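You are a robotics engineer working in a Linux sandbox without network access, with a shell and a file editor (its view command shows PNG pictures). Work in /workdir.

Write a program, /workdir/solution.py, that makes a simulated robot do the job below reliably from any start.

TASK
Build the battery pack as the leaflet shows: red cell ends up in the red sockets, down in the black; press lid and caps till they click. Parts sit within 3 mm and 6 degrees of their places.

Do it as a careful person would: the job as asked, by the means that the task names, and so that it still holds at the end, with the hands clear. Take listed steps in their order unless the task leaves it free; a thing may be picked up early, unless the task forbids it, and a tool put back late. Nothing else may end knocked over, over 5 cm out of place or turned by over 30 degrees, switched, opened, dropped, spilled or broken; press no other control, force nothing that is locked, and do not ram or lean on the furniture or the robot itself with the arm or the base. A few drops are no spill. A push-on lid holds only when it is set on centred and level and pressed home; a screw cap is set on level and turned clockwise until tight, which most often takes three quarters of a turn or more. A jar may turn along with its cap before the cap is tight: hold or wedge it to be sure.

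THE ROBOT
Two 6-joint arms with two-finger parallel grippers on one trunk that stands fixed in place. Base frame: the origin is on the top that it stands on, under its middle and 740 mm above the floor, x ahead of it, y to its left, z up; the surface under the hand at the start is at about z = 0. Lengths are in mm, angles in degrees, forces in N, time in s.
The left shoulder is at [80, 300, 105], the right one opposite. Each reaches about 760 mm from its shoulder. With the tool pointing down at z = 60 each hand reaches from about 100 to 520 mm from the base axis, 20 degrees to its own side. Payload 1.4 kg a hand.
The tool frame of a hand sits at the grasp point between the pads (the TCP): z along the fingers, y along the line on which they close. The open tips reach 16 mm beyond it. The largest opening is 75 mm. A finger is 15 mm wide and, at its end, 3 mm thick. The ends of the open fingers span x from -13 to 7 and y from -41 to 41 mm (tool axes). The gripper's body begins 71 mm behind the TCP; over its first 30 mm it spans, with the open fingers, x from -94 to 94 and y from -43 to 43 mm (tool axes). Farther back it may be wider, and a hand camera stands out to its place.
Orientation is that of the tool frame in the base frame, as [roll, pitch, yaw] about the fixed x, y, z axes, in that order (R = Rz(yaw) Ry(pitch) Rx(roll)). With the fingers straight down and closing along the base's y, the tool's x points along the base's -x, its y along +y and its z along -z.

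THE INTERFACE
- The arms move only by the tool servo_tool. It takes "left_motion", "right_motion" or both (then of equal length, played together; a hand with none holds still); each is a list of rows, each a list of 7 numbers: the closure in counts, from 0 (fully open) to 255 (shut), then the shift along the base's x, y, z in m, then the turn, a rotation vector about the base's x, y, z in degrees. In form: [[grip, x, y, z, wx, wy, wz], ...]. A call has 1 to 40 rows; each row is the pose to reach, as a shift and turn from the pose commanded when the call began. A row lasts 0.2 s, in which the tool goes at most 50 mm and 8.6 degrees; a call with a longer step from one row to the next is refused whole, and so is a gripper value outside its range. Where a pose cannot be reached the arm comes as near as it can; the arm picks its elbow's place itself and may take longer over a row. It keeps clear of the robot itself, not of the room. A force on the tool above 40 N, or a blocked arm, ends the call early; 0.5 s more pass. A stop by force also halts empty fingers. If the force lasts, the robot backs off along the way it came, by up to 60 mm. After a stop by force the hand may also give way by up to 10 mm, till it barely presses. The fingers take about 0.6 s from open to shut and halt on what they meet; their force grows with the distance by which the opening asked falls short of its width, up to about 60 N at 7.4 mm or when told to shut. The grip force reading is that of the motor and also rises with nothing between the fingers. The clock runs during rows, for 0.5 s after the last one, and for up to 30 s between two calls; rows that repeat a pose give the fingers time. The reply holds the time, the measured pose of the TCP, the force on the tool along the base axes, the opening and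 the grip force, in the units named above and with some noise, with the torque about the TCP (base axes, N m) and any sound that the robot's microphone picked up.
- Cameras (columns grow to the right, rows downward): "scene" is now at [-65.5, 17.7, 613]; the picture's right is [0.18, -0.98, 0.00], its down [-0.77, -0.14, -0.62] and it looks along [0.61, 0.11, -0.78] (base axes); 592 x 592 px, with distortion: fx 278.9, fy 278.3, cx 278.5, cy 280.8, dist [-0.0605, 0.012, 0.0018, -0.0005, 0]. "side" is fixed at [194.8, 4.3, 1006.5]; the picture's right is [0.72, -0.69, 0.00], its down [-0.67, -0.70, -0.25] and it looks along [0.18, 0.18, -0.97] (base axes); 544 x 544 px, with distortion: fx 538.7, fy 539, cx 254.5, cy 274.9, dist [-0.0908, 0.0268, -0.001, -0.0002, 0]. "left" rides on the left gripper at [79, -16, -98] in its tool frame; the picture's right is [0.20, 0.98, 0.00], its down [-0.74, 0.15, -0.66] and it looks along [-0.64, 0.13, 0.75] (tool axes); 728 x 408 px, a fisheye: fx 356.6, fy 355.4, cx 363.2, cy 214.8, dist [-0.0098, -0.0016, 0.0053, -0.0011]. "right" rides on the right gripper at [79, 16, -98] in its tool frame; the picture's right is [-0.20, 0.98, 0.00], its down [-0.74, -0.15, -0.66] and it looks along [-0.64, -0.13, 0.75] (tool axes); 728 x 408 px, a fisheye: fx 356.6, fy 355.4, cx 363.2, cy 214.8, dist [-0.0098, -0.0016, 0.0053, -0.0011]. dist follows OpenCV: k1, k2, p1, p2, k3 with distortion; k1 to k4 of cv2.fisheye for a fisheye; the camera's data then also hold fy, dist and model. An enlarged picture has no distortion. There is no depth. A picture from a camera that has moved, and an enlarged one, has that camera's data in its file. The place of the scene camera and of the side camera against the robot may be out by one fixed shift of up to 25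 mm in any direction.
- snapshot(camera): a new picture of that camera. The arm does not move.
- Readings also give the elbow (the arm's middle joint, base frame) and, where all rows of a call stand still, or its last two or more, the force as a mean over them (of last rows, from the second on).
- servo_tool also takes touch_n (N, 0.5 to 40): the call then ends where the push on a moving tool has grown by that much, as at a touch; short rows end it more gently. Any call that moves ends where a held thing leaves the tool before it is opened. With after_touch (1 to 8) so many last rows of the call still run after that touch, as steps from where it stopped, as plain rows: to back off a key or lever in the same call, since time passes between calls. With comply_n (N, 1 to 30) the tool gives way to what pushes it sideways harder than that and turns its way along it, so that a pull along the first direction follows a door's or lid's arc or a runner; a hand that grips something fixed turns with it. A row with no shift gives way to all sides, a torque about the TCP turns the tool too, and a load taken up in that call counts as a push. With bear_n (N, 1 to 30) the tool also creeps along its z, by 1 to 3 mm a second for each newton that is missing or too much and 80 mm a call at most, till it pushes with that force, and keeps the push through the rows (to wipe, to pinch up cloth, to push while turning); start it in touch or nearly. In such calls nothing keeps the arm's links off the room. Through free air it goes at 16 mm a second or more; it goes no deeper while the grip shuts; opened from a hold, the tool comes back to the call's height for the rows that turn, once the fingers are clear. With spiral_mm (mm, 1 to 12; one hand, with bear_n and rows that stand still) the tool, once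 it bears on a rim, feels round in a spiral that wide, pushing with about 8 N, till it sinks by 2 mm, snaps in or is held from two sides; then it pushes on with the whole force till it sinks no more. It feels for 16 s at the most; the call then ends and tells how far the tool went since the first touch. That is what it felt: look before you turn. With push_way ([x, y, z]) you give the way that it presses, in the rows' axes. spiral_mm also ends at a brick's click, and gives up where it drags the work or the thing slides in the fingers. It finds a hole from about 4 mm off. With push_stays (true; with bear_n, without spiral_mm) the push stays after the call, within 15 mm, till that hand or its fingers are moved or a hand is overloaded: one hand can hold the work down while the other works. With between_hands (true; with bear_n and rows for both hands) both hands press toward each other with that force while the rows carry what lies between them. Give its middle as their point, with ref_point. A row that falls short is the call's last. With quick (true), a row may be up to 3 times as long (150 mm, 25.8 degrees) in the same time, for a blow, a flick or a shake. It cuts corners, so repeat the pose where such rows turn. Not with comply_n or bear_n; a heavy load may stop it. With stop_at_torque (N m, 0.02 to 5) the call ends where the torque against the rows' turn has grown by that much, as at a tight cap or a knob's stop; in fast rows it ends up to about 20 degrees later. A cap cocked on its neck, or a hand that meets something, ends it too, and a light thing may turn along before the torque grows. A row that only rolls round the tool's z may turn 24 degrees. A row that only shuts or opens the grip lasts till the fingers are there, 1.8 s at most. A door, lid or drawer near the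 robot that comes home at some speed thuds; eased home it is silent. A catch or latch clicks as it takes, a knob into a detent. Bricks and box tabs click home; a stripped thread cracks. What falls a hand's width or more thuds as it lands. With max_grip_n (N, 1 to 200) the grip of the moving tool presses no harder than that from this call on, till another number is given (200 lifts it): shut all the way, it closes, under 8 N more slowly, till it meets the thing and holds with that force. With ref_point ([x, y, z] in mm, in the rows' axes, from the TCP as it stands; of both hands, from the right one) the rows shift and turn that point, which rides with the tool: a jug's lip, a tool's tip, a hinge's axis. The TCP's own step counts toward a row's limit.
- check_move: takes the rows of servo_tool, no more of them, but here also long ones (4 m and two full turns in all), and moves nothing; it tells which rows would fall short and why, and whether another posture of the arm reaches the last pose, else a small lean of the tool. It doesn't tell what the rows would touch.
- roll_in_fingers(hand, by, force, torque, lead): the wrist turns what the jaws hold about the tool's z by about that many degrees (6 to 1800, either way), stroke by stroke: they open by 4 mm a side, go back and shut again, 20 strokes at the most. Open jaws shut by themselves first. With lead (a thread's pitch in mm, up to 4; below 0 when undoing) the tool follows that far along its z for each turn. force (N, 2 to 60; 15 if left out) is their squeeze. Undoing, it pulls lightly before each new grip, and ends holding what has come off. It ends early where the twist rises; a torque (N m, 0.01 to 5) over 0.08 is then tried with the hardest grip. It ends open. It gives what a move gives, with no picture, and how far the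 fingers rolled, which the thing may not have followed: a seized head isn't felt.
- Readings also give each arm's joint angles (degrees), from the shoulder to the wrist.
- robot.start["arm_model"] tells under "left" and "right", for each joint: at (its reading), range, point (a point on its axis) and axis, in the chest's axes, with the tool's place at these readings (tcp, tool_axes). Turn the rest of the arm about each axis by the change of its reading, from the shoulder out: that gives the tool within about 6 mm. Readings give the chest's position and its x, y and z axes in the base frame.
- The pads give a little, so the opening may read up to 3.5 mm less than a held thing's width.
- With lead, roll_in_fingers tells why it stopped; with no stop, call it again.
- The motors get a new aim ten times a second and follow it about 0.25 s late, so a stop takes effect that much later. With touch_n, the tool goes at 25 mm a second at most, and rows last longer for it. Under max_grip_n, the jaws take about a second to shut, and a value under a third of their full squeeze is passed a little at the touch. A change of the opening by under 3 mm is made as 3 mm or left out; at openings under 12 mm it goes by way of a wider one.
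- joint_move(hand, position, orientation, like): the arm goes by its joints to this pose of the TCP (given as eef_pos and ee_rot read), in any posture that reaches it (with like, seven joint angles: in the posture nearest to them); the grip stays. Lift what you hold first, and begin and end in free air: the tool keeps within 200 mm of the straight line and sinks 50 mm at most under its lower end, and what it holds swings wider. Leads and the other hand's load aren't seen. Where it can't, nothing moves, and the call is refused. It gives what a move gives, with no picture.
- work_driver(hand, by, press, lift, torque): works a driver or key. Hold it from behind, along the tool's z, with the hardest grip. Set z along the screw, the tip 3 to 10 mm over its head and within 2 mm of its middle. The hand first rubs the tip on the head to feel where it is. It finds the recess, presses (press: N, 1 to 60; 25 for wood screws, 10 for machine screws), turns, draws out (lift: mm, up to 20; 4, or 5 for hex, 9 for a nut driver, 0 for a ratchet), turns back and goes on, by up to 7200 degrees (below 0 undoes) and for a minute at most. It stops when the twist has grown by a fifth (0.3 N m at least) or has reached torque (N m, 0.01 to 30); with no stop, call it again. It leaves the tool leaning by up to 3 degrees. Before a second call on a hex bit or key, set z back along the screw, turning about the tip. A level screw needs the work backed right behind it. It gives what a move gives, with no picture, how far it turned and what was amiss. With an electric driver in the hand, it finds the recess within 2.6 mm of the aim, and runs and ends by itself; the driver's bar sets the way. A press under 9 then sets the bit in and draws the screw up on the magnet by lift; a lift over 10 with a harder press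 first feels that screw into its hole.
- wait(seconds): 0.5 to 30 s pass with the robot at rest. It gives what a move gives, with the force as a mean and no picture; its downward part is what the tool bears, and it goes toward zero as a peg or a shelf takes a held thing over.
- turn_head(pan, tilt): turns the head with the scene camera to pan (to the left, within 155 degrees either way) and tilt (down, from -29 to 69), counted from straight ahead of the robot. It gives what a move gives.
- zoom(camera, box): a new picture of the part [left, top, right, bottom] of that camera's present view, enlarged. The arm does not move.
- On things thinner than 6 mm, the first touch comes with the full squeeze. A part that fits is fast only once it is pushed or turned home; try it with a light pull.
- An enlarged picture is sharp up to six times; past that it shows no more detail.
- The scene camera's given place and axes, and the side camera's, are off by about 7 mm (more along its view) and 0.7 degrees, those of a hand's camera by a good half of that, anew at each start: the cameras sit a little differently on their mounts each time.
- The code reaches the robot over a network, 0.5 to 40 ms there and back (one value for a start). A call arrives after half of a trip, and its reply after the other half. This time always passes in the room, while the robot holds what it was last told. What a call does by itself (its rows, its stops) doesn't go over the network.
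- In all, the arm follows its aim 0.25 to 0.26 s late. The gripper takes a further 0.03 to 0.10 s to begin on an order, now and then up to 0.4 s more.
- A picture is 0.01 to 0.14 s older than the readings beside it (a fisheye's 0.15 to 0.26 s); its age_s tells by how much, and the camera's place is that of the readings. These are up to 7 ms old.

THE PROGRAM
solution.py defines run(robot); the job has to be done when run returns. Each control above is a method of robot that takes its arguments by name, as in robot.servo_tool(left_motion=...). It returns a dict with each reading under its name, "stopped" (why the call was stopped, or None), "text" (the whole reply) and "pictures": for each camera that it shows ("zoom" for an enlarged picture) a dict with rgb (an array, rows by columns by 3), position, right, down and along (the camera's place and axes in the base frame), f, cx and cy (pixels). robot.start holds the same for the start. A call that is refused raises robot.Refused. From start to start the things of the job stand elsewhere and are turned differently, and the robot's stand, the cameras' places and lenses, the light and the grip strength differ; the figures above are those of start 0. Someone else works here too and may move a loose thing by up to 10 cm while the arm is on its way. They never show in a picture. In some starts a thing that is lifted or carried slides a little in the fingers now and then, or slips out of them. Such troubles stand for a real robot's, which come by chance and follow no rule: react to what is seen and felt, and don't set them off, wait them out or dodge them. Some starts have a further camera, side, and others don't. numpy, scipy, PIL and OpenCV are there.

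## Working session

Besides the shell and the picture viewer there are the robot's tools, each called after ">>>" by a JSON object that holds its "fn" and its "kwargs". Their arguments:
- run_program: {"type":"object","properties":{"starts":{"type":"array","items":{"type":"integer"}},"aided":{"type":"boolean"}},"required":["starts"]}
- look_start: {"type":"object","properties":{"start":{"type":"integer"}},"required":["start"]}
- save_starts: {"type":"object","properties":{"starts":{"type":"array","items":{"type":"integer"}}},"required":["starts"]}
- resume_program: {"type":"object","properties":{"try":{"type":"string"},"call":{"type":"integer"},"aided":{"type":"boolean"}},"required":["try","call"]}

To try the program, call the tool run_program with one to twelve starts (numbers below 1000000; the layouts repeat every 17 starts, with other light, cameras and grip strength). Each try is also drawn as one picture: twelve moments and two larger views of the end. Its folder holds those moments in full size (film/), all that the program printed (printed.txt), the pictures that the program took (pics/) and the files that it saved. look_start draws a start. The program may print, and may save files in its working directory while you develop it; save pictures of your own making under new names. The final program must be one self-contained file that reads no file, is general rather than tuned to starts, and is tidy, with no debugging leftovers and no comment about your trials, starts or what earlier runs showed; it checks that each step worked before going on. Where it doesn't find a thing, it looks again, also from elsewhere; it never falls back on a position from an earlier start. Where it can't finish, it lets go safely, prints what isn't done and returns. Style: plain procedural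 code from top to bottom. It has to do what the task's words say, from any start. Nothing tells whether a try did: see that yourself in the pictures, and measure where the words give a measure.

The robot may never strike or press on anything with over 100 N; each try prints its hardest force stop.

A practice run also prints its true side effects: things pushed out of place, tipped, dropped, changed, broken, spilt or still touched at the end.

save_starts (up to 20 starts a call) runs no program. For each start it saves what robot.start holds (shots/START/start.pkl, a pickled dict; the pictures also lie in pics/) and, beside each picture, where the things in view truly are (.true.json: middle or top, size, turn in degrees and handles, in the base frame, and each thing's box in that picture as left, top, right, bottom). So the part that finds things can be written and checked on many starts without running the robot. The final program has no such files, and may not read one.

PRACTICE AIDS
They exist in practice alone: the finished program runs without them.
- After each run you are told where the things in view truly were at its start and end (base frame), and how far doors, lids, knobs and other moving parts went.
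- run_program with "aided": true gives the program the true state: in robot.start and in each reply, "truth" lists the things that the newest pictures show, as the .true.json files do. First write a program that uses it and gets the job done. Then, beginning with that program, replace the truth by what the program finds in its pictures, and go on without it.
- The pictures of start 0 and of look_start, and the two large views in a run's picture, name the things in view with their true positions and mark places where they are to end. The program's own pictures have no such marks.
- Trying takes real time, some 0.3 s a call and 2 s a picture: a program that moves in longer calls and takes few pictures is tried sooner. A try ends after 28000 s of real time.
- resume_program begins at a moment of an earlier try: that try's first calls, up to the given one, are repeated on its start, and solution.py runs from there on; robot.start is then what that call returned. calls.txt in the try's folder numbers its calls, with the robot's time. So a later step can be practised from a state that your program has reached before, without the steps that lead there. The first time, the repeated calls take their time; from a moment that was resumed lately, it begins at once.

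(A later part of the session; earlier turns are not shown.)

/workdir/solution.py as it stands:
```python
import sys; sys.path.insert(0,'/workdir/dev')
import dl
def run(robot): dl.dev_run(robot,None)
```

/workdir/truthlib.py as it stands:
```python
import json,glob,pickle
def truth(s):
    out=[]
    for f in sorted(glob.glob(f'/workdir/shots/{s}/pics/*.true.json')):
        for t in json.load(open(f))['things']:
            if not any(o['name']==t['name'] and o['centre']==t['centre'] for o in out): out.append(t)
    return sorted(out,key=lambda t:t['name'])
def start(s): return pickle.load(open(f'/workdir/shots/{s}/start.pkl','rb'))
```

```bash
cd /workdir/dev; ls; wc -l p*.py; cat dl.py; cat res.sh; cat ed.py
```

```text
__pycache__
cal17.pkl
crop.py
data
dl.py
ed.py
ev.sh
gs.py
p0_base.py
p1_kin.py
p2_shapes.py
p3_fit.py
p4_belief.py
p5_look.py
p6_find.py
p7_room.py
p8_plan.py
p9_move.py
pA_watch.py
pB_job.py
replay.py
res.sh
show.py
sim.py
t1.py
t10.py
t11.py
t12.py
t13.py
t14.py
t15.py
t16.py
t17.py
t18.py
t19.py
t2.py
t20.py
t3.py
t4.py
t5.py
t6.py
t7.py
t8.py
t9.py
tr.sh
x0.py
x1.py
   127 p0_base.py
    75 p1_kin.py
   175 p2_shapes.py
   229 p3_fit.py
   182 p4_belief.py
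    68 p5_look.py
   238 p6_find.py
   185 p7_room.py
   269 p8_plan.py
   150 p9_move.py
   259 pA_watch.py
   371 pB_job.py
  2328 total
# development helpers
import json,glob,pickle,sys,os
sys.path.insert(0,'/workdir/dev'); sys.path.insert(0,'/workdir')
from p0_base import *
for _f in sorted(glob.glob("/workdir/dev/p[1-9A-Z]_*.py")): exec(compile(open(_f).read(),_f,"exec"))
from truthlib import truth,start
np.set_printoptions(precision=2,suppress=True,linewidth=170)
def loadpic(f):
    f=f.replace('.png','').replace('.json','')
    p=json.load(open(f+'.json')); p={k:(np.array(v) if isinstance(v,list) else v) for k,v in p.items()}
    p['rgb']=cv2.imread(f+'.png')[:,:,::-1].copy(); return p
def rectify(pic,CT,xr,yr,z,s):
    xs=np.arange(xr[0],xr[1],1/s); ys=np.arange(yr[1],yr[0],-1/s)
    X,Y=np.meshgrid(xs,ys); P=np.stack([X,Y,np.full_like(X,z)],-1)
    uv=project(pic,apply(CT,P)).astype(np.float32)
    return cv2.remap(pic['rgb'],uv[...,0],uv[...,1],cv2.INTER_CUBIC)
def save(f,im): cv2.imwrite(f,np.ascontiguousarray(im[:,:,::-1]))
def grid(ims,n):
    h=max(i.shape[0] for i in ims); w=max(i.shape[1] for i in ims)
    ims=[np.pad(i,((0,h-i.shape[0]),(0,w-i.shape[1]),(0,0))) for i in ims]
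    while len(ims)%n: ims.append(np.zeros_like(ims[0]))
    return np.vstack([np.hstack(ims[i:i+n]) for i in range(0,len(ims),n)])
def gamma(im,g=0.6): return (255*(im/255.)**g).astype(np.uint8)
def tool(az,tilt,roll,p):
    # tool pointing down, leaned by tilt toward azimuth az, rolled
    return shift(*p)@turn(EZ,az)@turn(EY,180-tilt)@turn(EZ,roll)
def rows_to(A,B,grip,n=None,step=25,rs=6,hold=0):
    d,a=gap(A,B); n=n or max(1,int(np.ceil(max(d/step,a/rs))))
    out=[]
    for i in range(1,n+1):
        T=blend(A,B,i/n); out.append([grip,*((T[:3,3]-A[:3,3])/1000),*rotvec(T[:3,:3]@A[:3,:3].T)])
    return [[float(v) for v in r] for r in out+[out[-1]]*hold]

def overlay(pic,C,scene,movers,res=None,s=1,im=None):
    if im is None:
        im=gamma(pic['rgb']); im=cv2.resize(im,None,fx=s,fy=s,interpolation=cv2.INTER_CUBIC) if s!=1 else im.copy()
    if res is None:
        e=visible_edges(pic,C,scene,movers,2000)
        if e is None: return im
        px=e['px']; col=[(0,255,255)]*len(px)
    else:
        px=project(pic,apply(inv(C)@res['move'],res['edges']['P0'])) if 'P0' in res['edges'] else res['edges']['px']
        col=[(0,255,0) if f>0.3 else (255,0,255) for f in res['found']]
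    for u,c in zip(px,col):
        x,y=np.round((u+0.5)*s-0.5).astype(int); im[max(y,0):y+1+(s>1),max(x,0):x+1+(s>1)]=c
    return im
from scipy.spatial import cKDTree
def shapefit(build,par,views,free,iters=4,cov=np.diag([3,3,3,2,2,2.])**2,reach=(5,4,3,2.5,2.5,2.5),sig=3.0):
    """views: dicts with pic, C, T, others (list), arg (passed to build)"""
    par=dict(par); p0=dict(par)
    for it in range(iters):
        cache={}
        Hs=np.eye(len(free))/sig**2; g=np.array([p0[k]-par[k] for k in free])/sig**2; sh=[];rms=[]
        for v in views:
            a=v.get('arg')
            if a not in cache:
                S=build(par,a); D=[]
                for k in free:
                    S2=build({**par,k:par[k]+0.02},a)
                    key=lambda e:np.c_[e[:,:3],np.abs(e[:,3:6]),e[:,6:9]+e[:,9:12]]
                    j=cKDTree(key(S2['edges'])).query(key(S['edges']))[1]
                    d=(S2['edges'][j,:3]-S['edges'][:,:3]); d-=S['edges'][:,3:6]*np.sum(d*S['edges'][:,3:6],1)[:,None]
                    d[np.linalg.norm(d,axis=1)>0.1]=0
                    D.append(d/0.02)
                cache[a]=(S,np.stack(D,-1),cKDTree(S['edges'][:,:3]))
            S,D,tree=cache[a]; pic,C=v['pic'],v['C']; cv=v.get('cov',cov)
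            v.setdefault('T0',v['T'])
            r=fit(pic,C,[(S,v['T'])]+v.get('others',[]),[0],v['T'],cv,search=it==0)
            if r is None: continue
            v['T']=T=r['move']@v['T']; v['res']=r
            e=visible_edges(pic,C,[(S,T)]+v.get('others',[]),[0],900)
            if e is None or r['share']<0.3: continue
            off,tr,unk=find_edges(pic,e,e['px'],reach[it])
            J=pixel_slopes(pic,C,T,e['P']); A=np.einsum('ni,nij->nj',e['n'],J)
            B=np.einsum('nj,njk->nk',A[:,:3],D[tree.query(apply(inv(T),e['P']))[1]])
            w=tr*np.where(unk,0.4,1)/(1+(off/(0.6*reach[it]))**2)**2*0.5
            K=np.linalg.inv(cv); AA=A.T@(A*w[:,None])+K; AB=A.T@(B*w[:,None]); ga=A.T@(w*off)-K@untwist(inv(v['T0'])@T)
            Hs+=B.T@(B*w[:,None])-AB.T@np.linalg.solve(AA,AB); g+=B.T@(w*off)-AB.T@np.linalg.solve(AA,ga)
            sh.append(r['share']); rms.append(np.sqrt(np.sum(w*off**2)/w.sum()))
        d=np.linalg.solve(Hs,g)
        for k,x in zip(free,d): par[k]+=x
        print(it,len(sh),'share',np.round(np.mean(sh),3),'rms',np.round(np.mean(rms),3))
    print({k:f'{par[k]:.2f}±{s:.2f}' for k,s in zip(free,np.sqrt(np.diag(np.linalg.inv(Hs))))})
    return par
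def bench(s):
    cs=[t for t in truth(s%17) if t['name']=='pack cell' and t['tilt']==180]
    c=np.mean([t['centre'] for t in cs],0); return flat(c[0],c[1],cs[0]['yaw'])
KIND={'cell holder':'holder','pack cell':'cell','contact bridge':'bridge','balancer board':'board','pack lid':'lid','red terminal cap':'red_cap'}
def true_pose(t):
    k=KIND[t['name']]; c=np.array(t['centre'],float); R=turn(EZ,t['yaw'])
    if k=='cell': return k,shift(c[0],c[1],c[2]-0.5)@R@turn(EX,t['tilt'])
    if k in('holder','bridge','lid'): return k,shift(c[0],c[1],t['foot_top_z'][0])@R
    if k=='board': return k,shift(*c)@R@turn(EY,90)@shift(0,0,-28)
    return k,shift(*c)@R@turn(EX,90)
def reset():
    THINGS.clear(); ERROR.clear(); NOW.clear(); BELIEF.update(cov=np.zeros((0,0)),rows={})
def survey_log(s):
    L=pickle.load(open(glob.glob(f'/workdir/runs/0[01][019]_start{s}/log.pkl')[0],'rb'))
    for p in [L['wide']]+L['tiles']+L['near']: p['camera']='scene'
    return L
def load_cal(s):
    c=pickle.load(open('/workdir/dev/cal17.pkl','rb'))[s]
    reset(); L=survey_log(s); begin(L['start']); ERROR['scene']=c['err']
    for k,T in c['things']: add_thing(k,T,variances(.3,.3,.15,.15,.15,.3))
    b=bench(s); add_thing('rack',b,variances(1,1,.15,.15,.15,1))
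    for p in [L['wide']]+L['tiles']+L['near']: develop(p,c['white'])
    return L
def best_pic(pics,P):
    return min(pics,key=lambda p:np.linalg.norm(project(p,apply(inv(eye_of(p)),P))-296))
TRACE=[None]
LOG=[]   # recorded calls
SNAP=[]  # (call number, pic meta, belief) for drawing
def truth_errors():
    tr=next((r['truth'] for _,_,r in LOG[::-1] if 'truth' in r),None)
    return tr
VIEWS={}
STATES={}
KEPT=('NOW','THINGS','ASIDE','ERROR','ARMS','BELIEF','BARE','WHITES','MEMORY','GHOSTS')
def trace(*a,pic=None,seen=None,state=False,view=None,keep=False):
    if keep:
        NOW.pop('pictures',None); [MEMORY.pop(h,None) for h in HANDS]
        STATES[len(LOG)]=pickle.dumps({**{k:globals()[k] for k in KEPT if k in globals()},'head':ROBOT['head']}); return
    if pic is not None: pic['n']=len(LOG)
    if view is not None:
        VIEWS[view['n']]=dict(meta={k:v for k,v in view.items() if k not in('rgb','fine','colours')},C=eye_of(view),things=[(t['name'],t['kind'],place_of(t)) for t in THINGS],
            links={h:true_links(h) for h in HANDS},jaws={h:NOW[h+'_grip_width'] for h in HANDS})
        return
    if TRACE[0] is None: return
    print('[%d]'%len(LOG),*a,file=TRACE[0],flush=True)
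    if state and truth_errors():
        out=[]; d0=0
        for t in truth_errors():
            if t['name'] not in KIND: continue
            k=KIND[t['name']]; c=[x for x in THINGS if x['kind']==k]
            if not c: out.append(k+' none'); continue
            P=[apply(place_of(x),SHAPES[k]['middle']) for x in c]; i=np.argmin(np.linalg.norm(np.array(P)-t['centre'],axis=1))
            d=P[i]-t['centre']
            if k=='holder': d0=d*[1,1,0]
            if c[i]['name'] in [x for x in a if isinstance(x,str)] or np.linalg.norm(d-d0)>7: out.append(f"{c[i]['name']} err {(d-d0).round(1)} true {t['centre']} tilt {t['tilt']}")
        print('    TRUTH',' | '.join(out),file=TRACE[0],flush=True)
class Recorder:
    def __init__(s,robot): s.robot=robot; s.start=robot.start; s.Refused=robot.Refused
    def __getattr__(s,name):
        def f(**k):
            r=getattr(s.robot,name)(**k)
            LOG.append((name,k,{**r,'pictures':{c:{a:b for a,b in p.items() if a!='rgb'} for c,p in r.get('pictures',{}).items()}}))
            return r
        return f
class Replay:
    def __init__(s,d,end=10**9):
        s.d=d; s.start,s.log=pickle.load(open(d+'/log.pkl','rb'))[:2]; s.end=end; LOG.clear()
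    class Refused(Exception): pass
    def __getattr__(s,name):
        def f(**k):
            i=len(LOG)
            if i>=min(s.end,len(s.log)): raise StopIteration
            n,k0,r=s.log[i]; assert n==name,(i,n,name); LOG.append(s.log[i])
            return {**r,'pictures':{c:{**p,'rgb':logpic(s.d,i+1)} for c,p in r['pictures'].items()}}
        return f
_PICS={}
def logpic(d,n):
    if d not in _PICS:
        log=pickle.load(open(d+'/log.pkl','rb'))[1]
        fs=sorted([f for f in glob.glob(d+'/pics/*.png') if not os.path.basename(f).startswith('000_')],key=lambda f:int(os.path.basename(f).split('_')[0]))
        ns=[i+1 for i,(c,k,r) in enumerate(log) if r['pictures']]
        _PICS[d]=dict(zip(ns,fs[len(fs)-len(ns):]))
    return cv2.imread(_PICS[d][n])[:,:,::-1].copy()
def restore(d,n):
    S=pickle.loads(pickle.load(open(d+'/log.pkl','rb'))[3][n]); ROBOT['head']=S.pop('head')
    for k,v in S.items():
        g=globals()[k]
        if isinstance(g,dict): g.clear(); g.update(v)
        else: g[:]=v
    NOW.setdefault('clicks',0)
    for t in THINGS: t.update({'clicked':t['kind']=='lid' and bool(t['seat']),'sense':0.,'failures':0,**t})
def dev_run(robot,resume=None,exp=None):
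    import time,traceback
    TRACE[0]=open('trace.txt','w'); t0=time.time()
    try:
        if resume:
            restore(rundir(resume[0]),resume[1]); ROBOT['robot']=Recorder(robot); LOG.extend([('none',{},{'pictures':{}})]*resume[1])
            if exp: exec(compile(open('/workdir/dev/'+exp).read(),exp,'exec'),globals())
            else: work(); finish()
        else:
            if exp: exec(compile(open('/workdir/dev/'+exp).read(),exp,'exec'),globals())
            run(Recorder(robot))
    except Exception: print(traceback.format_exc()[-700:])
    pickle.dump((robot.start,LOG,VIEWS,STATES),open('log.pkl','wb'))
    print('calls',len(LOG),'real',round(time.time()-t0),'clock',NOW.get('clock'))


def rundir(r): return sorted(glob.glob('/workdir/runs/'+r+'*'))[0]
def load_view(d,n,V=None):
    V=V or pickle.load(open(d+'/log.pkl','rb'))[2]; v=V[n]
    pic=dict(v['meta'],rgb=logpic(d,n)); develop(pic,pic['white'])
    scene=[(SHAPES[k],T) for _,k,T in v['things']]+[(fingers_shape(max(v['jaws'][h],0)),v['links'][h][3]) for h in HANDS]+[p for h in HANDS for p in zip(LINKS[h],v['links'][h])]
    return pic,v['C'],scene,[t[0] for t in v['things']]
#!/bin/bash
# [X=exp.py] res.sh [run call] : write the dev solution.py
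R=",None"; if [ -n "$1" ]; then R=",('$1',$2)"; fi
if [ -n "$X" ]; then R="$R,'$X'"; fi
cat > /workdir/solution.py <<E
import sys; sys.path.insert(0,'/workdir/dev')
import dl
def run(robot): dl.dev_run(robot$R)
E
def sub(f,a,b,n=1):
    f='/workdir/dev/'+f; s=open(f).read(); assert s.count(a)==n,(f,a,s.count(a)); open(f,'w').write(s.replace(a,b))
def func(f,name,new):
    """replace a top-level function"""
    import re
    f='/workdir/dev/'+f; s=open(f).read(); m=re.search(r'^def '+name+r'\(.*?(?=^\S|\Z)',s[0:],re.S|re.M)
    i=m.start(); j=s.index('\n',i)
    while j<len(s) and (s[j+1:j+2] in (' ','\n')): j=s.find('\n',j+1) if s.find('\n',j+1)>=0 else len(s)
    body=new.strip('\n')
    open(f,'w').write(s[:i]+(body+'\n\n\n' if body else '')+s[j+1:] if j+1<len(s) else s[:i]+body+'\n')
```

```bash
cd /workdir/dev; cat p0_base.py p1_kin.py
```

```text
import numpy as np
import cv2
from scipy.spatial import ConvexHull
from scipy.spatial.transform import Rotation

EX, EY, EZ = np.eye(3)


# ---------------------------------------------------------------- poses (4 x 4, mm)

def unit(v):
    v = np.asarray(v, float)
    return v / np.maximum(np.linalg.norm(v, axis=-1, keepdims=True), 1e-12)


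def pose(R=None, p=(0, 0, 0)):
    T = np.eye(4)
    if R is not None:
        T[:3, :3] = R
    T[:3, 3] = p
    return T


def shift(x, y, z):
    return pose(None, (x, y, z))


def turn(axis, degrees):
    return pose(Rotation.from_rotvec(unit(axis) * np.radians(degrees)).as_matrix())


def flat(x, y, yaw, z=0.0):
    return shift(x, y, z) @ turn(EZ, yaw)


def inv(T):
    return np.linalg.inv(T)


def apply(T, points):
    return np.asarray(points, float) @ T[:3, :3].T + T[:3, 3]


def rotvec(R):
    return Rotation.from_matrix(R[..., :3, :3]).as_rotvec(degrees=True)


def twist(v):
    """Pose from a shift (mm) and a rotation vector (degrees)."""
    return pose(Rotation.from_rotvec(v[3:], degrees=True).as_matrix(), v[:3])


def untwist(T):
    return np.r_[T[:3, 3], rotvec(T)]


def gap(A, B):
    """Distance and angle between two poses."""
    return np.linalg.norm(A[:3, 3] - B[:3, 3]), np.linalg.norm(rotvec(A[:3, :3] @ B[:3, :3].T))


def yaw_of(T):
    return np.degrees(np.arctan2(T[1, 0], T[0, 0]))


def angle(a, b):
    return np.degrees(np.arccos(np.clip(np.sum(unit(a) * unit(b), axis=-1), -1, 1)))


def wrap(a, period=360.0):
    return (a + period / 2) % period - period / 2


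def blend(A, B, t):
    R = Rotation.from_rotvec(t * rotvec(B[:3, :3] @ A[:3, :3].T), degrees=True).as_matrix() @ A[:3, :3]
    return pose(R, A[:3, 3] + t * (B[:3, 3] - A[:3, 3]))


# ---------------------------------------------------------------- cameras

def camera_pose(pic):
    U, _, Vt = np.linalg.svd(np.c_[pic["right"], pic["down"], pic["along"]])
    return pose(U @ Vt, pic["position"])


def project(pic, P):
    """Pixels of points that are given in the camera's frame."""
    x, y, z = P[..., 0], P[..., 1], P[..., 2]
    k = pic.get("dist")
    if pic.get("model") == "fisheye":
        r = np.maximum(np.hypot(x, y), 1e-9)
        t = np.minimum(np.arctan2(r, z), 1.6)
        t2 = t * t
        s = t * (1 + t2 * (k[0] + t2 * (k[1] + t2 * (k[2] + t2 * k[3])))) / r
        u, v = x * s, y * s
    else:
        z = np.maximum(z, 1e-3)
        u, v = np.clip(x / z, -50, 50), np.clip(y / z, -50, 50)
        if k is not None:
            r2 = np.minimum(u * u + v * v, 4.0)
            s = 1 + r2 * (k[0] + r2 * (k[1] + r2 * k[4]))
            u, v = (u * s + 2 * k[2] * u * v + k[3] * (r2 + 2 * u * u),
                    v * s + k[2] * (r2 + 2 * v * v) + 2 * k[3] * u * v)
    return np.stack([pic["f"] * u + pic["cx"], pic.get("fy", pic["f"]) * v + pic["cy"]], -1)


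def rays(pic, pixels):
    """Unit directions, in the camera's frame, of the given pixels."""
    pixels = np.asarray(pixels, float).reshape(-1, 1, 2)
    K = np.array([[pic["f"], 0, pic["cx"]], [0, pic.get("fy", pic["f"]), pic["cy"]], [0, 0, 1]])
    if pic.get("model") == "fisheye":
        uv = (pixels[:, 0] - K[:2, 2]) / K[[0, 1], [0, 1]]
        d = np.maximum(np.linalg.norm(uv, axis=1), 1e-9)
        t, k = d.copy(), pic["dist"]
        for _ in range(6):
            t2 = t * t
            t = d / (1 + t2 * (k[0] + t2 * (k[1] + t2 * (k[2] + t2 * k[3]))))
        return np.c_[uv * (np.sin(t) / d)[:, None], np.cos(t)]
    uv = cv2.undistortPoints(pixels, K, np.asarray(pic.get("dist", np.zeros(5)), float))[:, 0]
    return unit(np.c_[uv, np.ones(len(uv))])


def on_level(pic, C, pixels, z):
    """Where pixels of a camera at pose C meet the level z."""
    d = rays(pic, pixels) @ C[:3, :3].T
    return C[:3, 3] + d * ((z - C[2, 3]) / np.minimum(d[:, 2], -1e-3))[:, None]


# ---------------------------------------------------------------- the arms' kinematics
# Joints as used here: swing, shoulder, elbow, wrist pitch, wrist yaw, roll; alike for both arms.

HANDS = ("left", "right")
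FOOT = {"left": np.array([60.0, 300.0, 105.0]), "right": np.array([60.0, -300.0, 105.0])}
SIGN = {"left": -1.0, "right": 1.0}
SHOULDER_OUT, UPPER_ARM, FOREARM, FOREARM_UP, WRIST = 20.0, 264.0, 245.0, 60.0, 73.95
TCP_AT = np.array([44.0, 0.0, 166.3])
LIMITS = {"left": np.array([[-173, -88, 2, -88, -88, -118], [148, 118, 175, 88, 88, 118]], float),
          "right": np.array([[-148, -88, 2, -88, -88, -118], [173, 118, 175, 88, 88, 118]], float)}


def joints_of(hand, reading):
    q, s = reading[hand + "_joint angles"], SIGN[hand]
    return np.array([s * q[0], q[1], q[3], q[4], s * (q[5] - 90), s * q[6]])


def pose_of(hand, reading):
    return pose(Rotation.from_euler("xyz", reading[hand + "_ee_rot"], degrees=True).as_matrix(),
                reading[hand + "_eef_pos"])


def spin(axis, degrees):
    a = np.radians(degrees)
    R = np.zeros(np.shape(a) + (3, 3))
    i, j = (axis + 1) % 3, (axis + 2) % 3
    R[..., axis, axis] = 1
    R[..., i, i] = R[..., j, j] = np.cos(a)
    R[..., j, i] = np.sin(a)
    R[..., i, j] = -R[..., j, i]
    return R


def links(hand, q):
    """Frames of upper arm, forearm, wrist and tool, for one or many postures."""
    q = np.asarray(q, float)
    F = np.zeros(q.shape[:-1] + (4, 4, 4))
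    F[..., 3, 3] = 1
    R = spin(2, q[..., 0])
    p = FOOT[hand] + R[..., 0] * SHOULDER_OUT
    for i, step in enumerate(([0, 0, UPPER_ARM], [-FOREARM_UP, 0, FOREARM], [0, 0, WRIST])):
        R = R @ spin(1, q[..., i + 1])
        F[..., i, :3, :3], F[..., i, :3, 3] = R, p
        p = p + R @ np.array(step, float)
    R = R @ spin(0, q[..., 4]) @ spin(2, q[..., 5])
    F[..., 3, :3, :3], F[..., 3, :3, 3] = R, p + R @ TCP_AT
    return F


def forward(hand, q):
    return links(hand, q)[..., 3, :, :]


def backward(hand, T, offsets=np.zeros(6)):
    """Postures for one or many tool poses, and the degrees left to the nearest limit (below 0: out of reach)."""
    R = T[..., :3, :3]
    w = T[..., :3, 3] - R @ TCP_AT - FOOT[hand]
    swing = np.degrees(np.arctan2(w[..., 1], w[..., 0]))
    M = spin(2, -swing) @ R
    yaw = np.degrees(np.arcsin(np.clip(-M[..., 1, 2], -1, 1)))
    roll = np.degrees(np.arctan2(M[..., 1, 0], M[..., 1, 1]))
    pitch = np.arctan2(M[..., 0, 2], M[..., 2, 2])
    x = np.hypot(w[..., 0], w[..., 1]) - SHOULDER_OUT - WRIST * np.sin(pitch)
    z = w[..., 2] - WRIST * np.cos(pitch)
    fore = np.hypot(FOREARM, FOREARM_UP)
    c = (x * x + z * z - UPPER_ARM ** 2 - fore ** 2) / (2 * UPPER_ARM * fore)
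    bend = np.arccos(np.clip(c, -1, 1))
    shoulder = np.degrees(np.arctan2(x, z) - np.arctan2(fore * np.sin(bend), UPPER_ARM + fore * np.cos(bend)))
    elbow = np.degrees(bend + np.arctan2(FOREARM_UP, FOREARM))
    q = np.stack([swing, shoulder, elbow, wrap(np.degrees(pitch) - shoulder - elbow), yaw, roll], -1) - offsets
    room = np.minimum(q - LIMITS[hand][0], LIMITS[hand][1] - q).min(-1)
    room = np.minimum(room, np.where(c > 1, -10 - 100 * (c - 1), (np.degrees(bend) - max(offsets[2], 0) - 10) / 2))
    return q, np.minimum(room, (np.hypot(w[..., 0], w[..., 1]) - 30) / 4)
```

```bash
cd /workdir/dev; cat p2_shapes.py p3_fit.py
```

```text
# ---------------------------------------------------------------- shapes: lists of painted convex solids

PAINTS = ("table", "grey", "black", "red", "teal", "yellow", "orange", "green", "silver", "gold", "wood",
          "grip", "white", "ink", "any")
PAINT = {name: i for i, name in enumerate(PAINTS)}


def solid(paint, points, mark=False):
    """A convex solid with its faces and with points along its edges. A mark is a print or a hole, for the eye only."""
    points = np.asarray(points, float)
    hull = ConvexHull(points)
    faces = hull.equations
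    edges = []
    for i, corners in enumerate(hull.simplices):
        for k, j in enumerate(hull.neighbors[i]):
            a, b = points[np.delete(corners, k)]
            length = np.linalg.norm(b - a)
            if j > i and faces[i, :3] @ faces[j, :3] < 0.9995 and length > 0.4:
                n = max(1, int(length / 1.2))
                edges += [np.r_[a + (b - a) * (m + 0.5) / n, (b - a) / length, faces[i, :3], faces[j, :3]]
                          for m in range(n)]
    middle = (points.min(0) + points.max(0)) / 2
    faces = faces[np.unique(faces.round(4), axis=0, return_index=True)[1]]
    return dict(paint=PAINT[paint], mark=mark, points=points[hull.vertices], edges=np.array(edges), faces=faces,
                middle=middle, radius=np.linalg.norm(points - middle, axis=1).max())


def circle(x, y, r, n=24):
    a = np.arange(n) * 2 * np.pi / n
    return np.c_[np.cos(a), np.sin(a)] * r * (1 + np.pi ** 2 / 3 / n ** 2) + [x, y]


def oblong(x, y, length, width, r=0.0):
    a = np.radians([0, 45, 90])
    arc = np.c_[length / 2 - r + r * np.cos(a), width / 2 - r + r * np.sin(a)]
    return np.unique(np.vstack([arc * [i, j] for i in (1, -1) for j in (1, -1)]), axis=0) + [x, y]


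def at_height(outline, z):
    return np.c_[outline, np.full(len(outline), float(z))]


def prism(paint, outline, low, high, frame=np.eye(4), mark=False):
    return solid(paint, apply(frame, np.vstack([at_height(outline, low), at_height(outline, high)])), mark)


def mark(paint, outline, z, frame=np.eye(4)):
    s = prism(paint, outline, z - 0.01, z + 0.01, frame, True)
    s["edges"] = s["edges"][(apply(inv(frame), s["edges"][:, :3])[:, 2] - z) * np.sign(z) > 0]
    return s


def lathe(paint, profile, x=0.0, y=0.0):
    return solid(paint, np.vstack([at_height(circle(x, y, r), z) for r, z in profile]))


def box(paint, x, y, z, r=0.0):
    return prism(paint, oblong(np.mean(x), np.mean(y), x[1] - x[0], y[1] - y[0], r), *z)


def rod(paint, a, b, r):
    axis = unit(np.subtract(b, a))
    x = unit(np.cross(axis, [0.3, 0.5, 0.8]))
    return prism(paint, circle(0, 0, r, 12), 0, np.linalg.norm(np.subtract(b, a)), pose(np.c_[x, np.cross(axis, x), axis], a))


def shape(solids):
    points = np.vstack([s["points"] for s in solids])
    middle = (points.min(0) + points.max(0)) / 2
    return dict(solids=solids, edges=np.vstack([s["edges"] for s in solids]), middle=middle, points=points,
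                radius=np.linalg.norm(points - middle, axis=1).max())


DECK, POST_TOP, PEG_X, SLOT_X, TERMINAL_X, ROW_Y = 25.0, 85.6, 82.0, 108.0, -107.0, 18.0
COLUMNS = (-51.0, -17.0, 17.0, 51.0)
RACK_HOLES = [(x, y) for x in (-54.0, -18.0, 18.0, 54.0) for y in (-20.0, 20.0)]


def holder_shape():
    s = [prism("grey", oblong(0, 0, 247.8, 71.8, 3), 3, DECK), mark("black", oblong(SLOT_X, 0, 5, 47.5), DECK + 0.02)]
    for x in COLUMNS:
        s += [mark("red", circle(x, -ROW_Y, 14.5), DECK + 0.02), mark("black", circle(x, -ROW_Y, 10.75), DECK + 0.05),
              mark("black", circle(x, ROW_Y, 14.5), DECK + 0.02)]
    for side, paint in ((-1, "red"), (1, "black")):
        s += [mark(paint, circle(TERMINAL_X, side * ROW_Y, 12.5), DECK + 0.02),
              prism("any", circle(TERMINAL_X, side * ROW_Y, 4, 12), DECK, DECK + 9.6),
              prism("grey", oblong(side * PEG_X, 0, 12, 26, 2), DECK, POST_TOP),
              prism("grey", circle(side * PEG_X, 0, 4, 12), POST_TOP, 93.9)]
    return shape(s)


def cell_shape():
    """Origin in the middle, z toward the red end."""
    return shape([lathe("teal", [(8.2, -32.5), (9, -31.7), (9, 22.5)]), lathe("red", [(9, 22.5), (9, 31.7), (8.2, 32.5)]),
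                  mark("silver", circle(0, 0, 3.2), 32.52), mark("silver", circle(0, 0, 7), -32.52)])


def bridge_shape():
    screws = [prism("any", circle(0, y, 2.7, 8), 12, 13.5, mark=True) for y in (-22, 22)]
    return shape([prism("yellow", oblong(0, 0, 26, 62, 3), 0, 12), prism("yellow", oblong(0, 0, 14, 30, 2), 12, 22)] + screws)


def board_shape():
    """Origin in the middle of the contact edge, z toward the heat sink, x across its thickness."""
    face = pose(np.c_[EY, EZ, EX])
    s = [prism("green", oblong(0, 28, 44, 56, 2), -1.2, 1.2, face)]
    s += [prism("silver", oblong(5.05 * y, 44.5, 1.8, 20.4), -7, 7, face) for y in range(-3, 4)]
    for side in (-1, 1):
        s += [mark("gold", oblong(0, 6.5, 35.2, 9), side * 1.23, face)]
        s += [prism("black", oblong(y, 26.8, 8, 7.4), side * 1.2, side * 2, face, True) for y in (-11, 0, 11)]
    return shape(s)


def lid_shape():
    s = [prism("orange", oblong(0, 0, 186, 40, 5), 0, 10)]
    s += [mark("any", oblong(x, 0, 3.4, 25.6), z) for x in range(-56, 57, 8) for z in (-0.02, 10.02)]
    s += [mark("black", circle(x, 0, 4.5), z) for x in (-PEG_X, PEG_X) for z in (-0.02, 10.02)]
    return shape(s)


def cap_shape(paint):
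    """Origin in the middle, z toward the closed end."""
    return shape([lathe(paint, [(9, -11), (9, 8), (7, 11)]), mark("any", circle(0, 0, 4.5), -11.02)])


def leaflet_shape():
    """Origin under the middle of its lower edge, x out of its printed face. The wall is behind it."""
    face = shift(0, 0, 6) @ turn(EY, -30) @ pose(np.c_[EY, EZ, EX])
    s = [prism("white", oblong(0, 148.5, 420, 297), -3, 1, face),
         solid("any", [[x, y, z] for y in (-150, 150) for x, z in ((-10, 0), (-190, 0), (-125, 200))]),
         mark("black", oblong(100, 48, 181, 54), 1.06, face), mark("orange", oblong(101, 48, 134, 29), 1.09, face),
         mark("any", oblong(101, 48, 100, 46), 1.075, face), mark("any", oblong(-100, 281, 206, 22), 1.03, face)]
    for u, v in ((-150, 212), (-52, 212), (48, 212), (147, 212), (-165, 122), (-52, 124), (70, 120), (-100, 46)):
        s += [mark("any", oblong(u, v + 4, 94, 56, 20), 1.03, face), mark("ink", oblong(u, v - 2, 52, 18), 1.06, face)]
    return shape(s)


SHAPES = dict(leaflet=leaflet_shape(),
    holder=holder_shape(), cell=cell_shape(), bridge=bridge_shape(), board=board_shape(), lid=lid_shape(),
    red_cap=cap_shape("red"), black_cap=cap_shape("black"),
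    stand=shape([prism("wood", oblong(0, 0, 50, 70, 2), 0, 20), mark("black", oblong(0, 0, 3.8, 46.7), 20.02)]),
    rack=shape([prism("wood", oblong(0, 0, 152, 84, 4), 0, 22)] + [mark("any", circle(x, y, 10), 22.02) for x, y in RACK_HOLES]))



def fingers_shape(opening):
    """In the tool frame."""
    s = []
    for side in (-1, 1):
        rings = [[[x, side * (opening / 2 + y), z] for x in (heel, 6.5) for y in (0.09 + 0.048 * (16 - z), outer)]
                 for z, heel, outer in FINGER]
        s += [solid("grip", a + b) for a, b in zip(rings, rings[1:])]
    return shape(s + [box("any", (-96, 8), (-max(opening / 2 + 27, 45), max(opening / 2 + 27, 45)), (-95, -64))])


FINGER = ((16, -6.2, 3.17), (-10.4, -29.7, 7.67), (-53.8, -68.5, 25.4), (-71, -95, 25.4))


def link_shapes(hand):
    """Upper arm, forearm, wrist and the gripper without its fingers."""
    y = 17 * SIGN[hand]
    return [shape([rod("any", (0, -46, 0), (0, 46, 0), 36), box("any", (-28, 28), (-32, 32), (20, 290), 8)]),
            shape([box("any", (-90, 32), (-50, 50), (-32, 70), 8), box("any", (-88, -32), (-32, 32), (60, 220), 8),
                   rod("any", (-60, -45, 245), (-60, 45, 245), 33)]),
            shape([box("any", (-92, 34), (-32, 32), (20, 106), 8)]),
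            shape([rod("any", (-44, 0, -150), (-44, 0, -95), 32), box("any", (-98, -70), (-22, 22), (-126, -95)),
                   box("any", (84, 102), (y - 14, y + 14), (-124, -102)), rod("any", (-18, 0, -126), (85, y, -115), 7)])]


LINKS = {hand: link_shapes(hand) for hand in HANDS}
STANDS = shape([rod("any", (0, 0, 0), (0, 0, 12), 58), box("any", (-32, 32), (-32, 32), (0, 60)),
                rod("any", (0, 0, 30), (-130, 0, 560), 18)]
               + [box("any", (24, 96), (y - 101, y + 101), (0, 20)) for y in (-300, 300)]
               + [rod("any", (60, y, 0), (60, y, 75), 40) for y in (-300, 300)])

# ---------------------------------------------------------------- fitting shapes to pictures
# A scene is a list of (shape, pose in the world). Colours are brightness and two tints, as logarithms
# and relative to the bench top.

COLOURS = np.array([
    [-0.03, 0.0, 0.0, 0.22, 0.035, 0.06],
    [-0.88, -0.06, -0.20, 0.30, 0.045, 0.08],
    [-1.35, -0.06, -0.20, 0.30, 0.06, 0.09],
    [-0.75, 0.84, 0.30, 0.32, 0.19, 0.13],
    [-0.83, -0.55, -0.37, 0.32, 0.20, 0.11],
    [-0.37, 0.16, 0.71, 0.32, 0.07, 0.20],
    [-0.40, 0.59, 0.45, 0.30, 0.13, 0.14],
    [-0.85, -0.60, -0.08, 0.35, 0.20, 0.09],
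    [-0.35, -0.03, -0.14, 0.50, 0.04, 0.07],
    [-0.40, 0.09, 0.38, 0.50, 0.09, 0.18],
    [-0.32, 0.26, 0.28, 0.32, 0.08, 0.09],
    [-1.20, -0.05, -0.18, 0.35, 0.06, 0.10],
    [0.14, -0.03, -0.115, 0.24, 0.03, 0.055],
    [-0.80, 0.0, -0.05, 0.28, 0.30, 0.30],
    [-0.60, 0.0, 0.0, 0.80, 0.30, 0.40]])
TINTS = np.array([[1 / 3, 1, 0.5], [1 / 3, -1, 0.5], [1 / 3, 0, -1]], np.float32)


def tints(rgb):
    return np.log(np.asarray(rgb, np.float32) + 6) @ TINTS


def likeness(colours, paint):
    """How well colours go with the given paints, from 0 to 1."""
    c = COLOURS[paint]
    return np.exp(-0.25 * np.sum(((colours - c[..., :3]) / c[..., 3:]) ** 2, -1))


def sample(image, pixels):
    p = pixels.reshape(pixels.shape[0], -1, 2).astype(np.float32)
    out = cv2.remap(image, p[..., 0], p[..., 1], cv2.INTER_LINEAR, borderMode=cv2.BORDER_REPLICATE)
    return out.reshape(pixels.shape[:-1] + image.shape[2:])


def in_picture(pic, pixels, border=4):
    h, w = pic["rgb"].shape[:2]
    ok = np.all((pixels > border) & (pixels < [w - 1 - border, h - 1 - border]), -1)
    if pic.get("model") == "fisheye":
        ok &= np.hypot(pixels[..., 0] - w / 2, pixels[..., 1] - h / 2) < 0.5 * w - border
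    return ok


def cast(scene, origin, directions):
    """For each ray: distance, paint and number of the body that it meets (the bench top is -1), and the face's normal."""
    down = directions[:, 2] < -1e-3
    depth = np.where(down, -origin[2] / np.where(down, directions[:, 2], -1), 1e5)
    paint = np.where(down, PAINT["table"], PAINT["any"])
    body = np.full(len(depth), -1)
    normal = np.tile(EZ, (len(depth), 1))
    for number, (form, T) in enumerate(scene):
        o, all_d = (origin - T[:3, 3]) @ T[:3, :3], directions @ T[:3, :3]
        c = form["middle"] - o
        near = np.flatnonzero(c @ c - np.maximum(all_d @ c, 0) ** 2 < form["radius"] ** 2)
        if not len(near):
            continue
        d = all_d[near]
        for s in form["solids"]:
            c = s["middle"] - o
            k = np.flatnonzero(c @ c - np.maximum(d @ c, 0) ** 2 < s["radius"] ** 2)
            if not len(k):
                continue
            slope = d[k] @ s["faces"][:, :3].T
            t = -(s["faces"][:, :3] @ o + s["faces"][:, 3]) / np.where(np.abs(slope) < 1e-9, 1e-9, slope)
            enter = np.where(slope < 0, t, -np.inf)
            face = enter.argmax(1)
            first, k = enter.max(1), near[k]
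            hit = (first <= np.where(slope >= 0, t, np.inf).min(1)) & (first > 0) & (first < depth[k])
            k = k[hit]
            depth[k], paint[k], body[k] = first[hit], s["paint"], number
            normal[k] = s["faces"][face[hit], :3] @ T[:3, :3].T
    return depth, paint, body, normal


def develop(pic, white):
    """Adds to a picture its colours relative to that of the bench top."""
    pic["fine"] = cv2.GaussianBlur(pic["rgb"].astype(np.float32), (0, 0), 0.7)
    pic["white"], pic["colours"] = white, tints(pic["fine"]) - white.astype(np.float32)
    return pic


def visible_edges(pic, C, scene, movers, most=500):
    """Points on the movers' edges that the camera should see, with the paint on either side."""
    eye, view, found = C[:3, 3], inv(C), []
    for number in movers:
        form, T = scene[number]
        e = form["edges"]
        to_eye = apply(inv(T), eye) - e[:, :3]
        a, b = np.sum(e[:, 6:9] * to_eye, 1) > 0, np.sum(e[:, 9:12] * to_eye, 1) > 0
        e = e[(a != b) | (a & b & (np.sum(e[:, 6:9] * e[:, 9:12], 1) < 0.6))]
        found.append(np.c_[apply(T, e[:, :3]), e[:, 3:6] @ T[:3, :3].T, np.full(len(e), number)])
    e = np.vstack(found)
    P = apply(view, e[:, :3])
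    px = project(pic, P)
    along = (project(pic, apply(view, e[:, :3] + 0.1 * e[:, 3:6])) - px) * 10
    scale = pic["f"] / np.linalg.norm(P, axis=1)
    keep = np.flatnonzero(in_picture(pic, px) & (P[:, 2] > 5) & (np.linalg.norm(along, axis=1) > 0.25 * scale))
    keep = keep[np.unique(np.floor(px[keep] / 3) @ [1, 4096], return_index=True)[1]]
    keep = keep[np.random.default_rng(0).permutation(len(keep))[:2 * most]]
    if not len(keep):
        return None
    e, px, n = e[keep], px[keep], unit(along[keep]) @ [[0, 1], [-1, 0]]
    d = rays(pic, np.vstack([px - 1.5 * n, px + 1.5 * n, px])) @ C[:3, :3].T
    depth, paint, body, normal = (v.reshape((3, -1) + v.shape[1:]) for v in cast(scene, eye, d))
    distance = np.linalg.norm(e[:, :3] - eye, axis=1)
    flip = depth[0] > depth[1]
    own = body[:2] == e[:, 6]
    hidden = np.any(~np.isin(body[:2], movers) & (depth[:2] < distance - 6), 0)
    shade = (paint[0] == paint[1]) & (np.sum(normal[0] * normal[1], 1) < 0.6)
    ok = (depth[2] > distance - 0.8) & own.any(0) & ~hidden & ((paint[0] != paint[1]) | shade)
    flip = np.where(own[0] == own[1], flip, own[1])
    edges = dict(P=e[:, :3], px=px, n=np.where(flip[:, None], -n, n), inside=np.where(flip, paint[1], paint[0]),
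                 outside=np.where(flip, paint[0], paint[1]), body=e[:, 6].astype(int))
    ok = np.flatnonzero(ok)[:most]
    return {k: v[ok] for k, v in edges.items()} if len(ok) >= 8 else None


def pixel_slopes(pic, C, F, P):
    """How pixels move with a small twist, about frame F, of what they show."""
    local, M = apply(inv(F), P), inv(C) @ F
    px = project(pic, apply(M, local))
    return np.stack([(project(pic, apply(M @ twist(v), local)) - px) / 0.02 for v in 0.02 * np.eye(6)], -1)


def contrast(edges):
    """Weights for the colour step at each edge, and its expected size."""
    a, b = COLOURS[edges["inside"]], COLOURS[edges["outside"]]
    step = a[:, :3] - b[:, :3]
    weight = step / [0.25, 0.12, 0.14] ** np.array(2.0)
    size = np.sqrt(np.sum(weight * step, 1))
    return weight / np.maximum(size, 1e-6)[:, None], size


def rough_search(pic, edges, J, cov, rounds=4, draws=300):
    """The likeliest twist within a broad prior, by drawing many and narrowing down."""
    rng = np.random.default_rng(1)
    weight, size = contrast(edges)
    k = np.flatnonzero((size > 1.2) & (edges["inside"] != PAINT["any"]) & (edges["outside"] != PAINT["any"]))[:160]
    if len(k) < 6:
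        return np.zeros(6), 0.0
    px, n, J, weight, size = edges["px"][k], edges["n"][k], J[k], weight[k], size[k]
    values, vectors = np.linalg.eigh(cov)
    root = vectors * np.sqrt(np.maximum(values, 0))
    mean, spread, best, top = np.zeros(6), np.eye(6), np.zeros(6), 0.0
    for _ in range(rounds):
        u = rng.multivariate_normal(mean, spread, draws)
        u[0] = best
        moved = np.einsum("nij,dj->dni", J, u @ root.T)
        width = np.clip(0.3 * np.median(np.sqrt(np.sum(moved.var(0), -1))), 2.0, 5.0)
        inner, outer = sample(pic["colours"], px + moved - width * n), sample(pic["colours"], px + moved + width * n)
        fits = np.clip(np.sum((inner - outer) * weight, -1) / (0.6 * size), -0.3, 1)
        fits *= (0.25 + 0.75 * likeness(inner, edges["inside"][k])) * (0.6 + 0.4 * likeness(outer, edges["outside"][k]))
        score = (fits * in_picture(pic, px + moved)).mean(1) - 0.002 * np.sum(u * u, 1)
        order = np.argsort(-score)[:max(12, draws // 20)]
        best, top = u[order[0]], score[order[0]]
        mean = 0.5 * (best + u[order].mean(0))
        spread = 0.8 * (u[order] - mean).T @ (u[order] - mean) / len(order) + 0.1 * spread
    return root @ best, top


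def find_edges(pic, edges, px, reach):
    """For each edge point: how far along its normal the picture shows that edge, and how clearly."""
    steps = np.arange(-reach - 2.5, reach + 2.51, 0.5)
    line = px[:, None] + edges["n"][:, None] * steps[:, None]
    side = edges["n"][:, None] @ [[0, 1], [-1, 0]]
    rgb = (sample(pic["fine"], line - side) + sample(pic["fine"], line) + sample(pic["fine"], line + side)) / 3
    colours = tints(rgb) - pic["white"]
    weight, size = contrast(edges)
    step = colours[:, :-10] - colours[:, 10:]
    step = 0.3 * step + 0.7 * (colours[:, 3:-7] - colours[:, 7:-3]) * 1.5
    unknown = (size < 0.7) | (edges["inside"] == PAINT["any"]) | (edges["outside"] == PAINT["any"])
    strength = np.where(unknown[:, None], np.linalg.norm(step / [0.25, 0.12, 0.14], axis=-1),
                        np.sum(step * weight[:, None], -1))
    clear = np.clip(strength / np.where(unknown, 1.5, np.clip(0.6 * size, 0.8, 4.0))[:, None], 0, None)
    fits = ((0.2 + 0.8 * likeness(colours[:, :-10], edges["inside"][:, None]) ** 0.5)
            * (0.6 + 0.4 * likeness(colours[:, 10:], edges["outside"][:, None]) ** 0.5))
    rows = np.arange(len(px))
    at = np.argmax(np.sqrt(clear) * fits * np.exp(-0.3 * (steps[5:-5] / reach) ** 2), 1)
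    slope = np.einsum("nsk,nk->ns", rgb[:, 3:-5] - rgb[:, 5:-3], unit(rgb[rows, at + 2] - rgb[rows, at + 8]))
    slope = np.c_[slope[:, 0], slope, slope[:, -1]]
    near = np.abs(np.arange(slope.shape[1]) - (at + 2)[:, None]) <= 2
    near[:, [0, -1]] = False
    peak = np.argmax(np.where(near, slope, -1e9), 1)
    a, b, c = slope[rows, peak - 1], slope[rows, peak], slope[rows, peak + 1]
    offset = steps[0] + 0.5 * (peak + 3 + np.clip(0.5 * (c - a) / np.maximum(2 * b - a - c, 1e-3), -1, 1))
    trust = np.clip((clear[rows, at] - 0.2) / 0.5, 0, 1) * np.clip(fits[rows, at] / 0.6, 0, 1)
    trust *= (b >= np.maximum(a, c)) * in_picture(pic, px)
    return offset, trust, unknown


def fit(pic, C, scene, movers, F, cov, search=True):
    """Moves the movers as one until the edges of the first lie on the picture's. The twist is about frame F and has
    the prior covariance cov. Gives the twist, its information matrix and the share of edges that were found."""
    scene, start, v = list(scene), [scene[i][1] for i in movers], np.zeros(6)
    stiffness = np.linalg.inv(cov + 1e-8 * np.eye(6))
    for stage, reaches in enumerate(((), (5, 3.5), (2.5, 2))):
        if stage == 0 and not search:
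            continue
        now = F @ twist(v)
        for i, T in zip(movers, start):
            scene[i] = (scene[i][0], now @ inv(F) @ T)
        edges = visible_edges(pic, C, scene, movers[:1] if stage else movers)
        if edges is None:
            return None
        J = pixel_slopes(pic, C, now, edges["P"])
        if stage == 0:
            v = rough_search(pic, edges, J, cov)[0]
            continue
        local, A = apply(inv(now), edges["P"]), np.einsum("ni,nij->nj", edges["n"], J)
        for reach in reaches:
            offset, trust, unknown = find_edges(pic, edges, project(pic, apply(inv(C) @ F @ twist(v), local)), reach)
            dv = np.zeros(6)
            for tolerance in np.array([0.8, 0.5, 0.35, 0.3]) * reach:
                w = trust * np.where(unknown, 0.4, 1.0) / (1 + ((offset - A @ dv) / tolerance) ** 2) ** 2
                w *= 4.0 * min(1.0, 40 / max(w.sum(), 1))
                info = A.T @ (A * w[:, None])
                dv = np.linalg.solve(info + stiffness, A.T @ (w * offset) - stiffness @ v)
            v = v + dv
    left = offset - A @ dv
    found = trust * (np.abs(left) < 1.2)
    count = np.where(unknown, 0.15, 1.0)
    return dict(twist=v, info=info, pull=A.T @ (w * left), share=found @ count / count.sum(), count=count.sum(),
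                edges=edges, left=left, found=found, move=F @ twist(v) @ inv(F))
```

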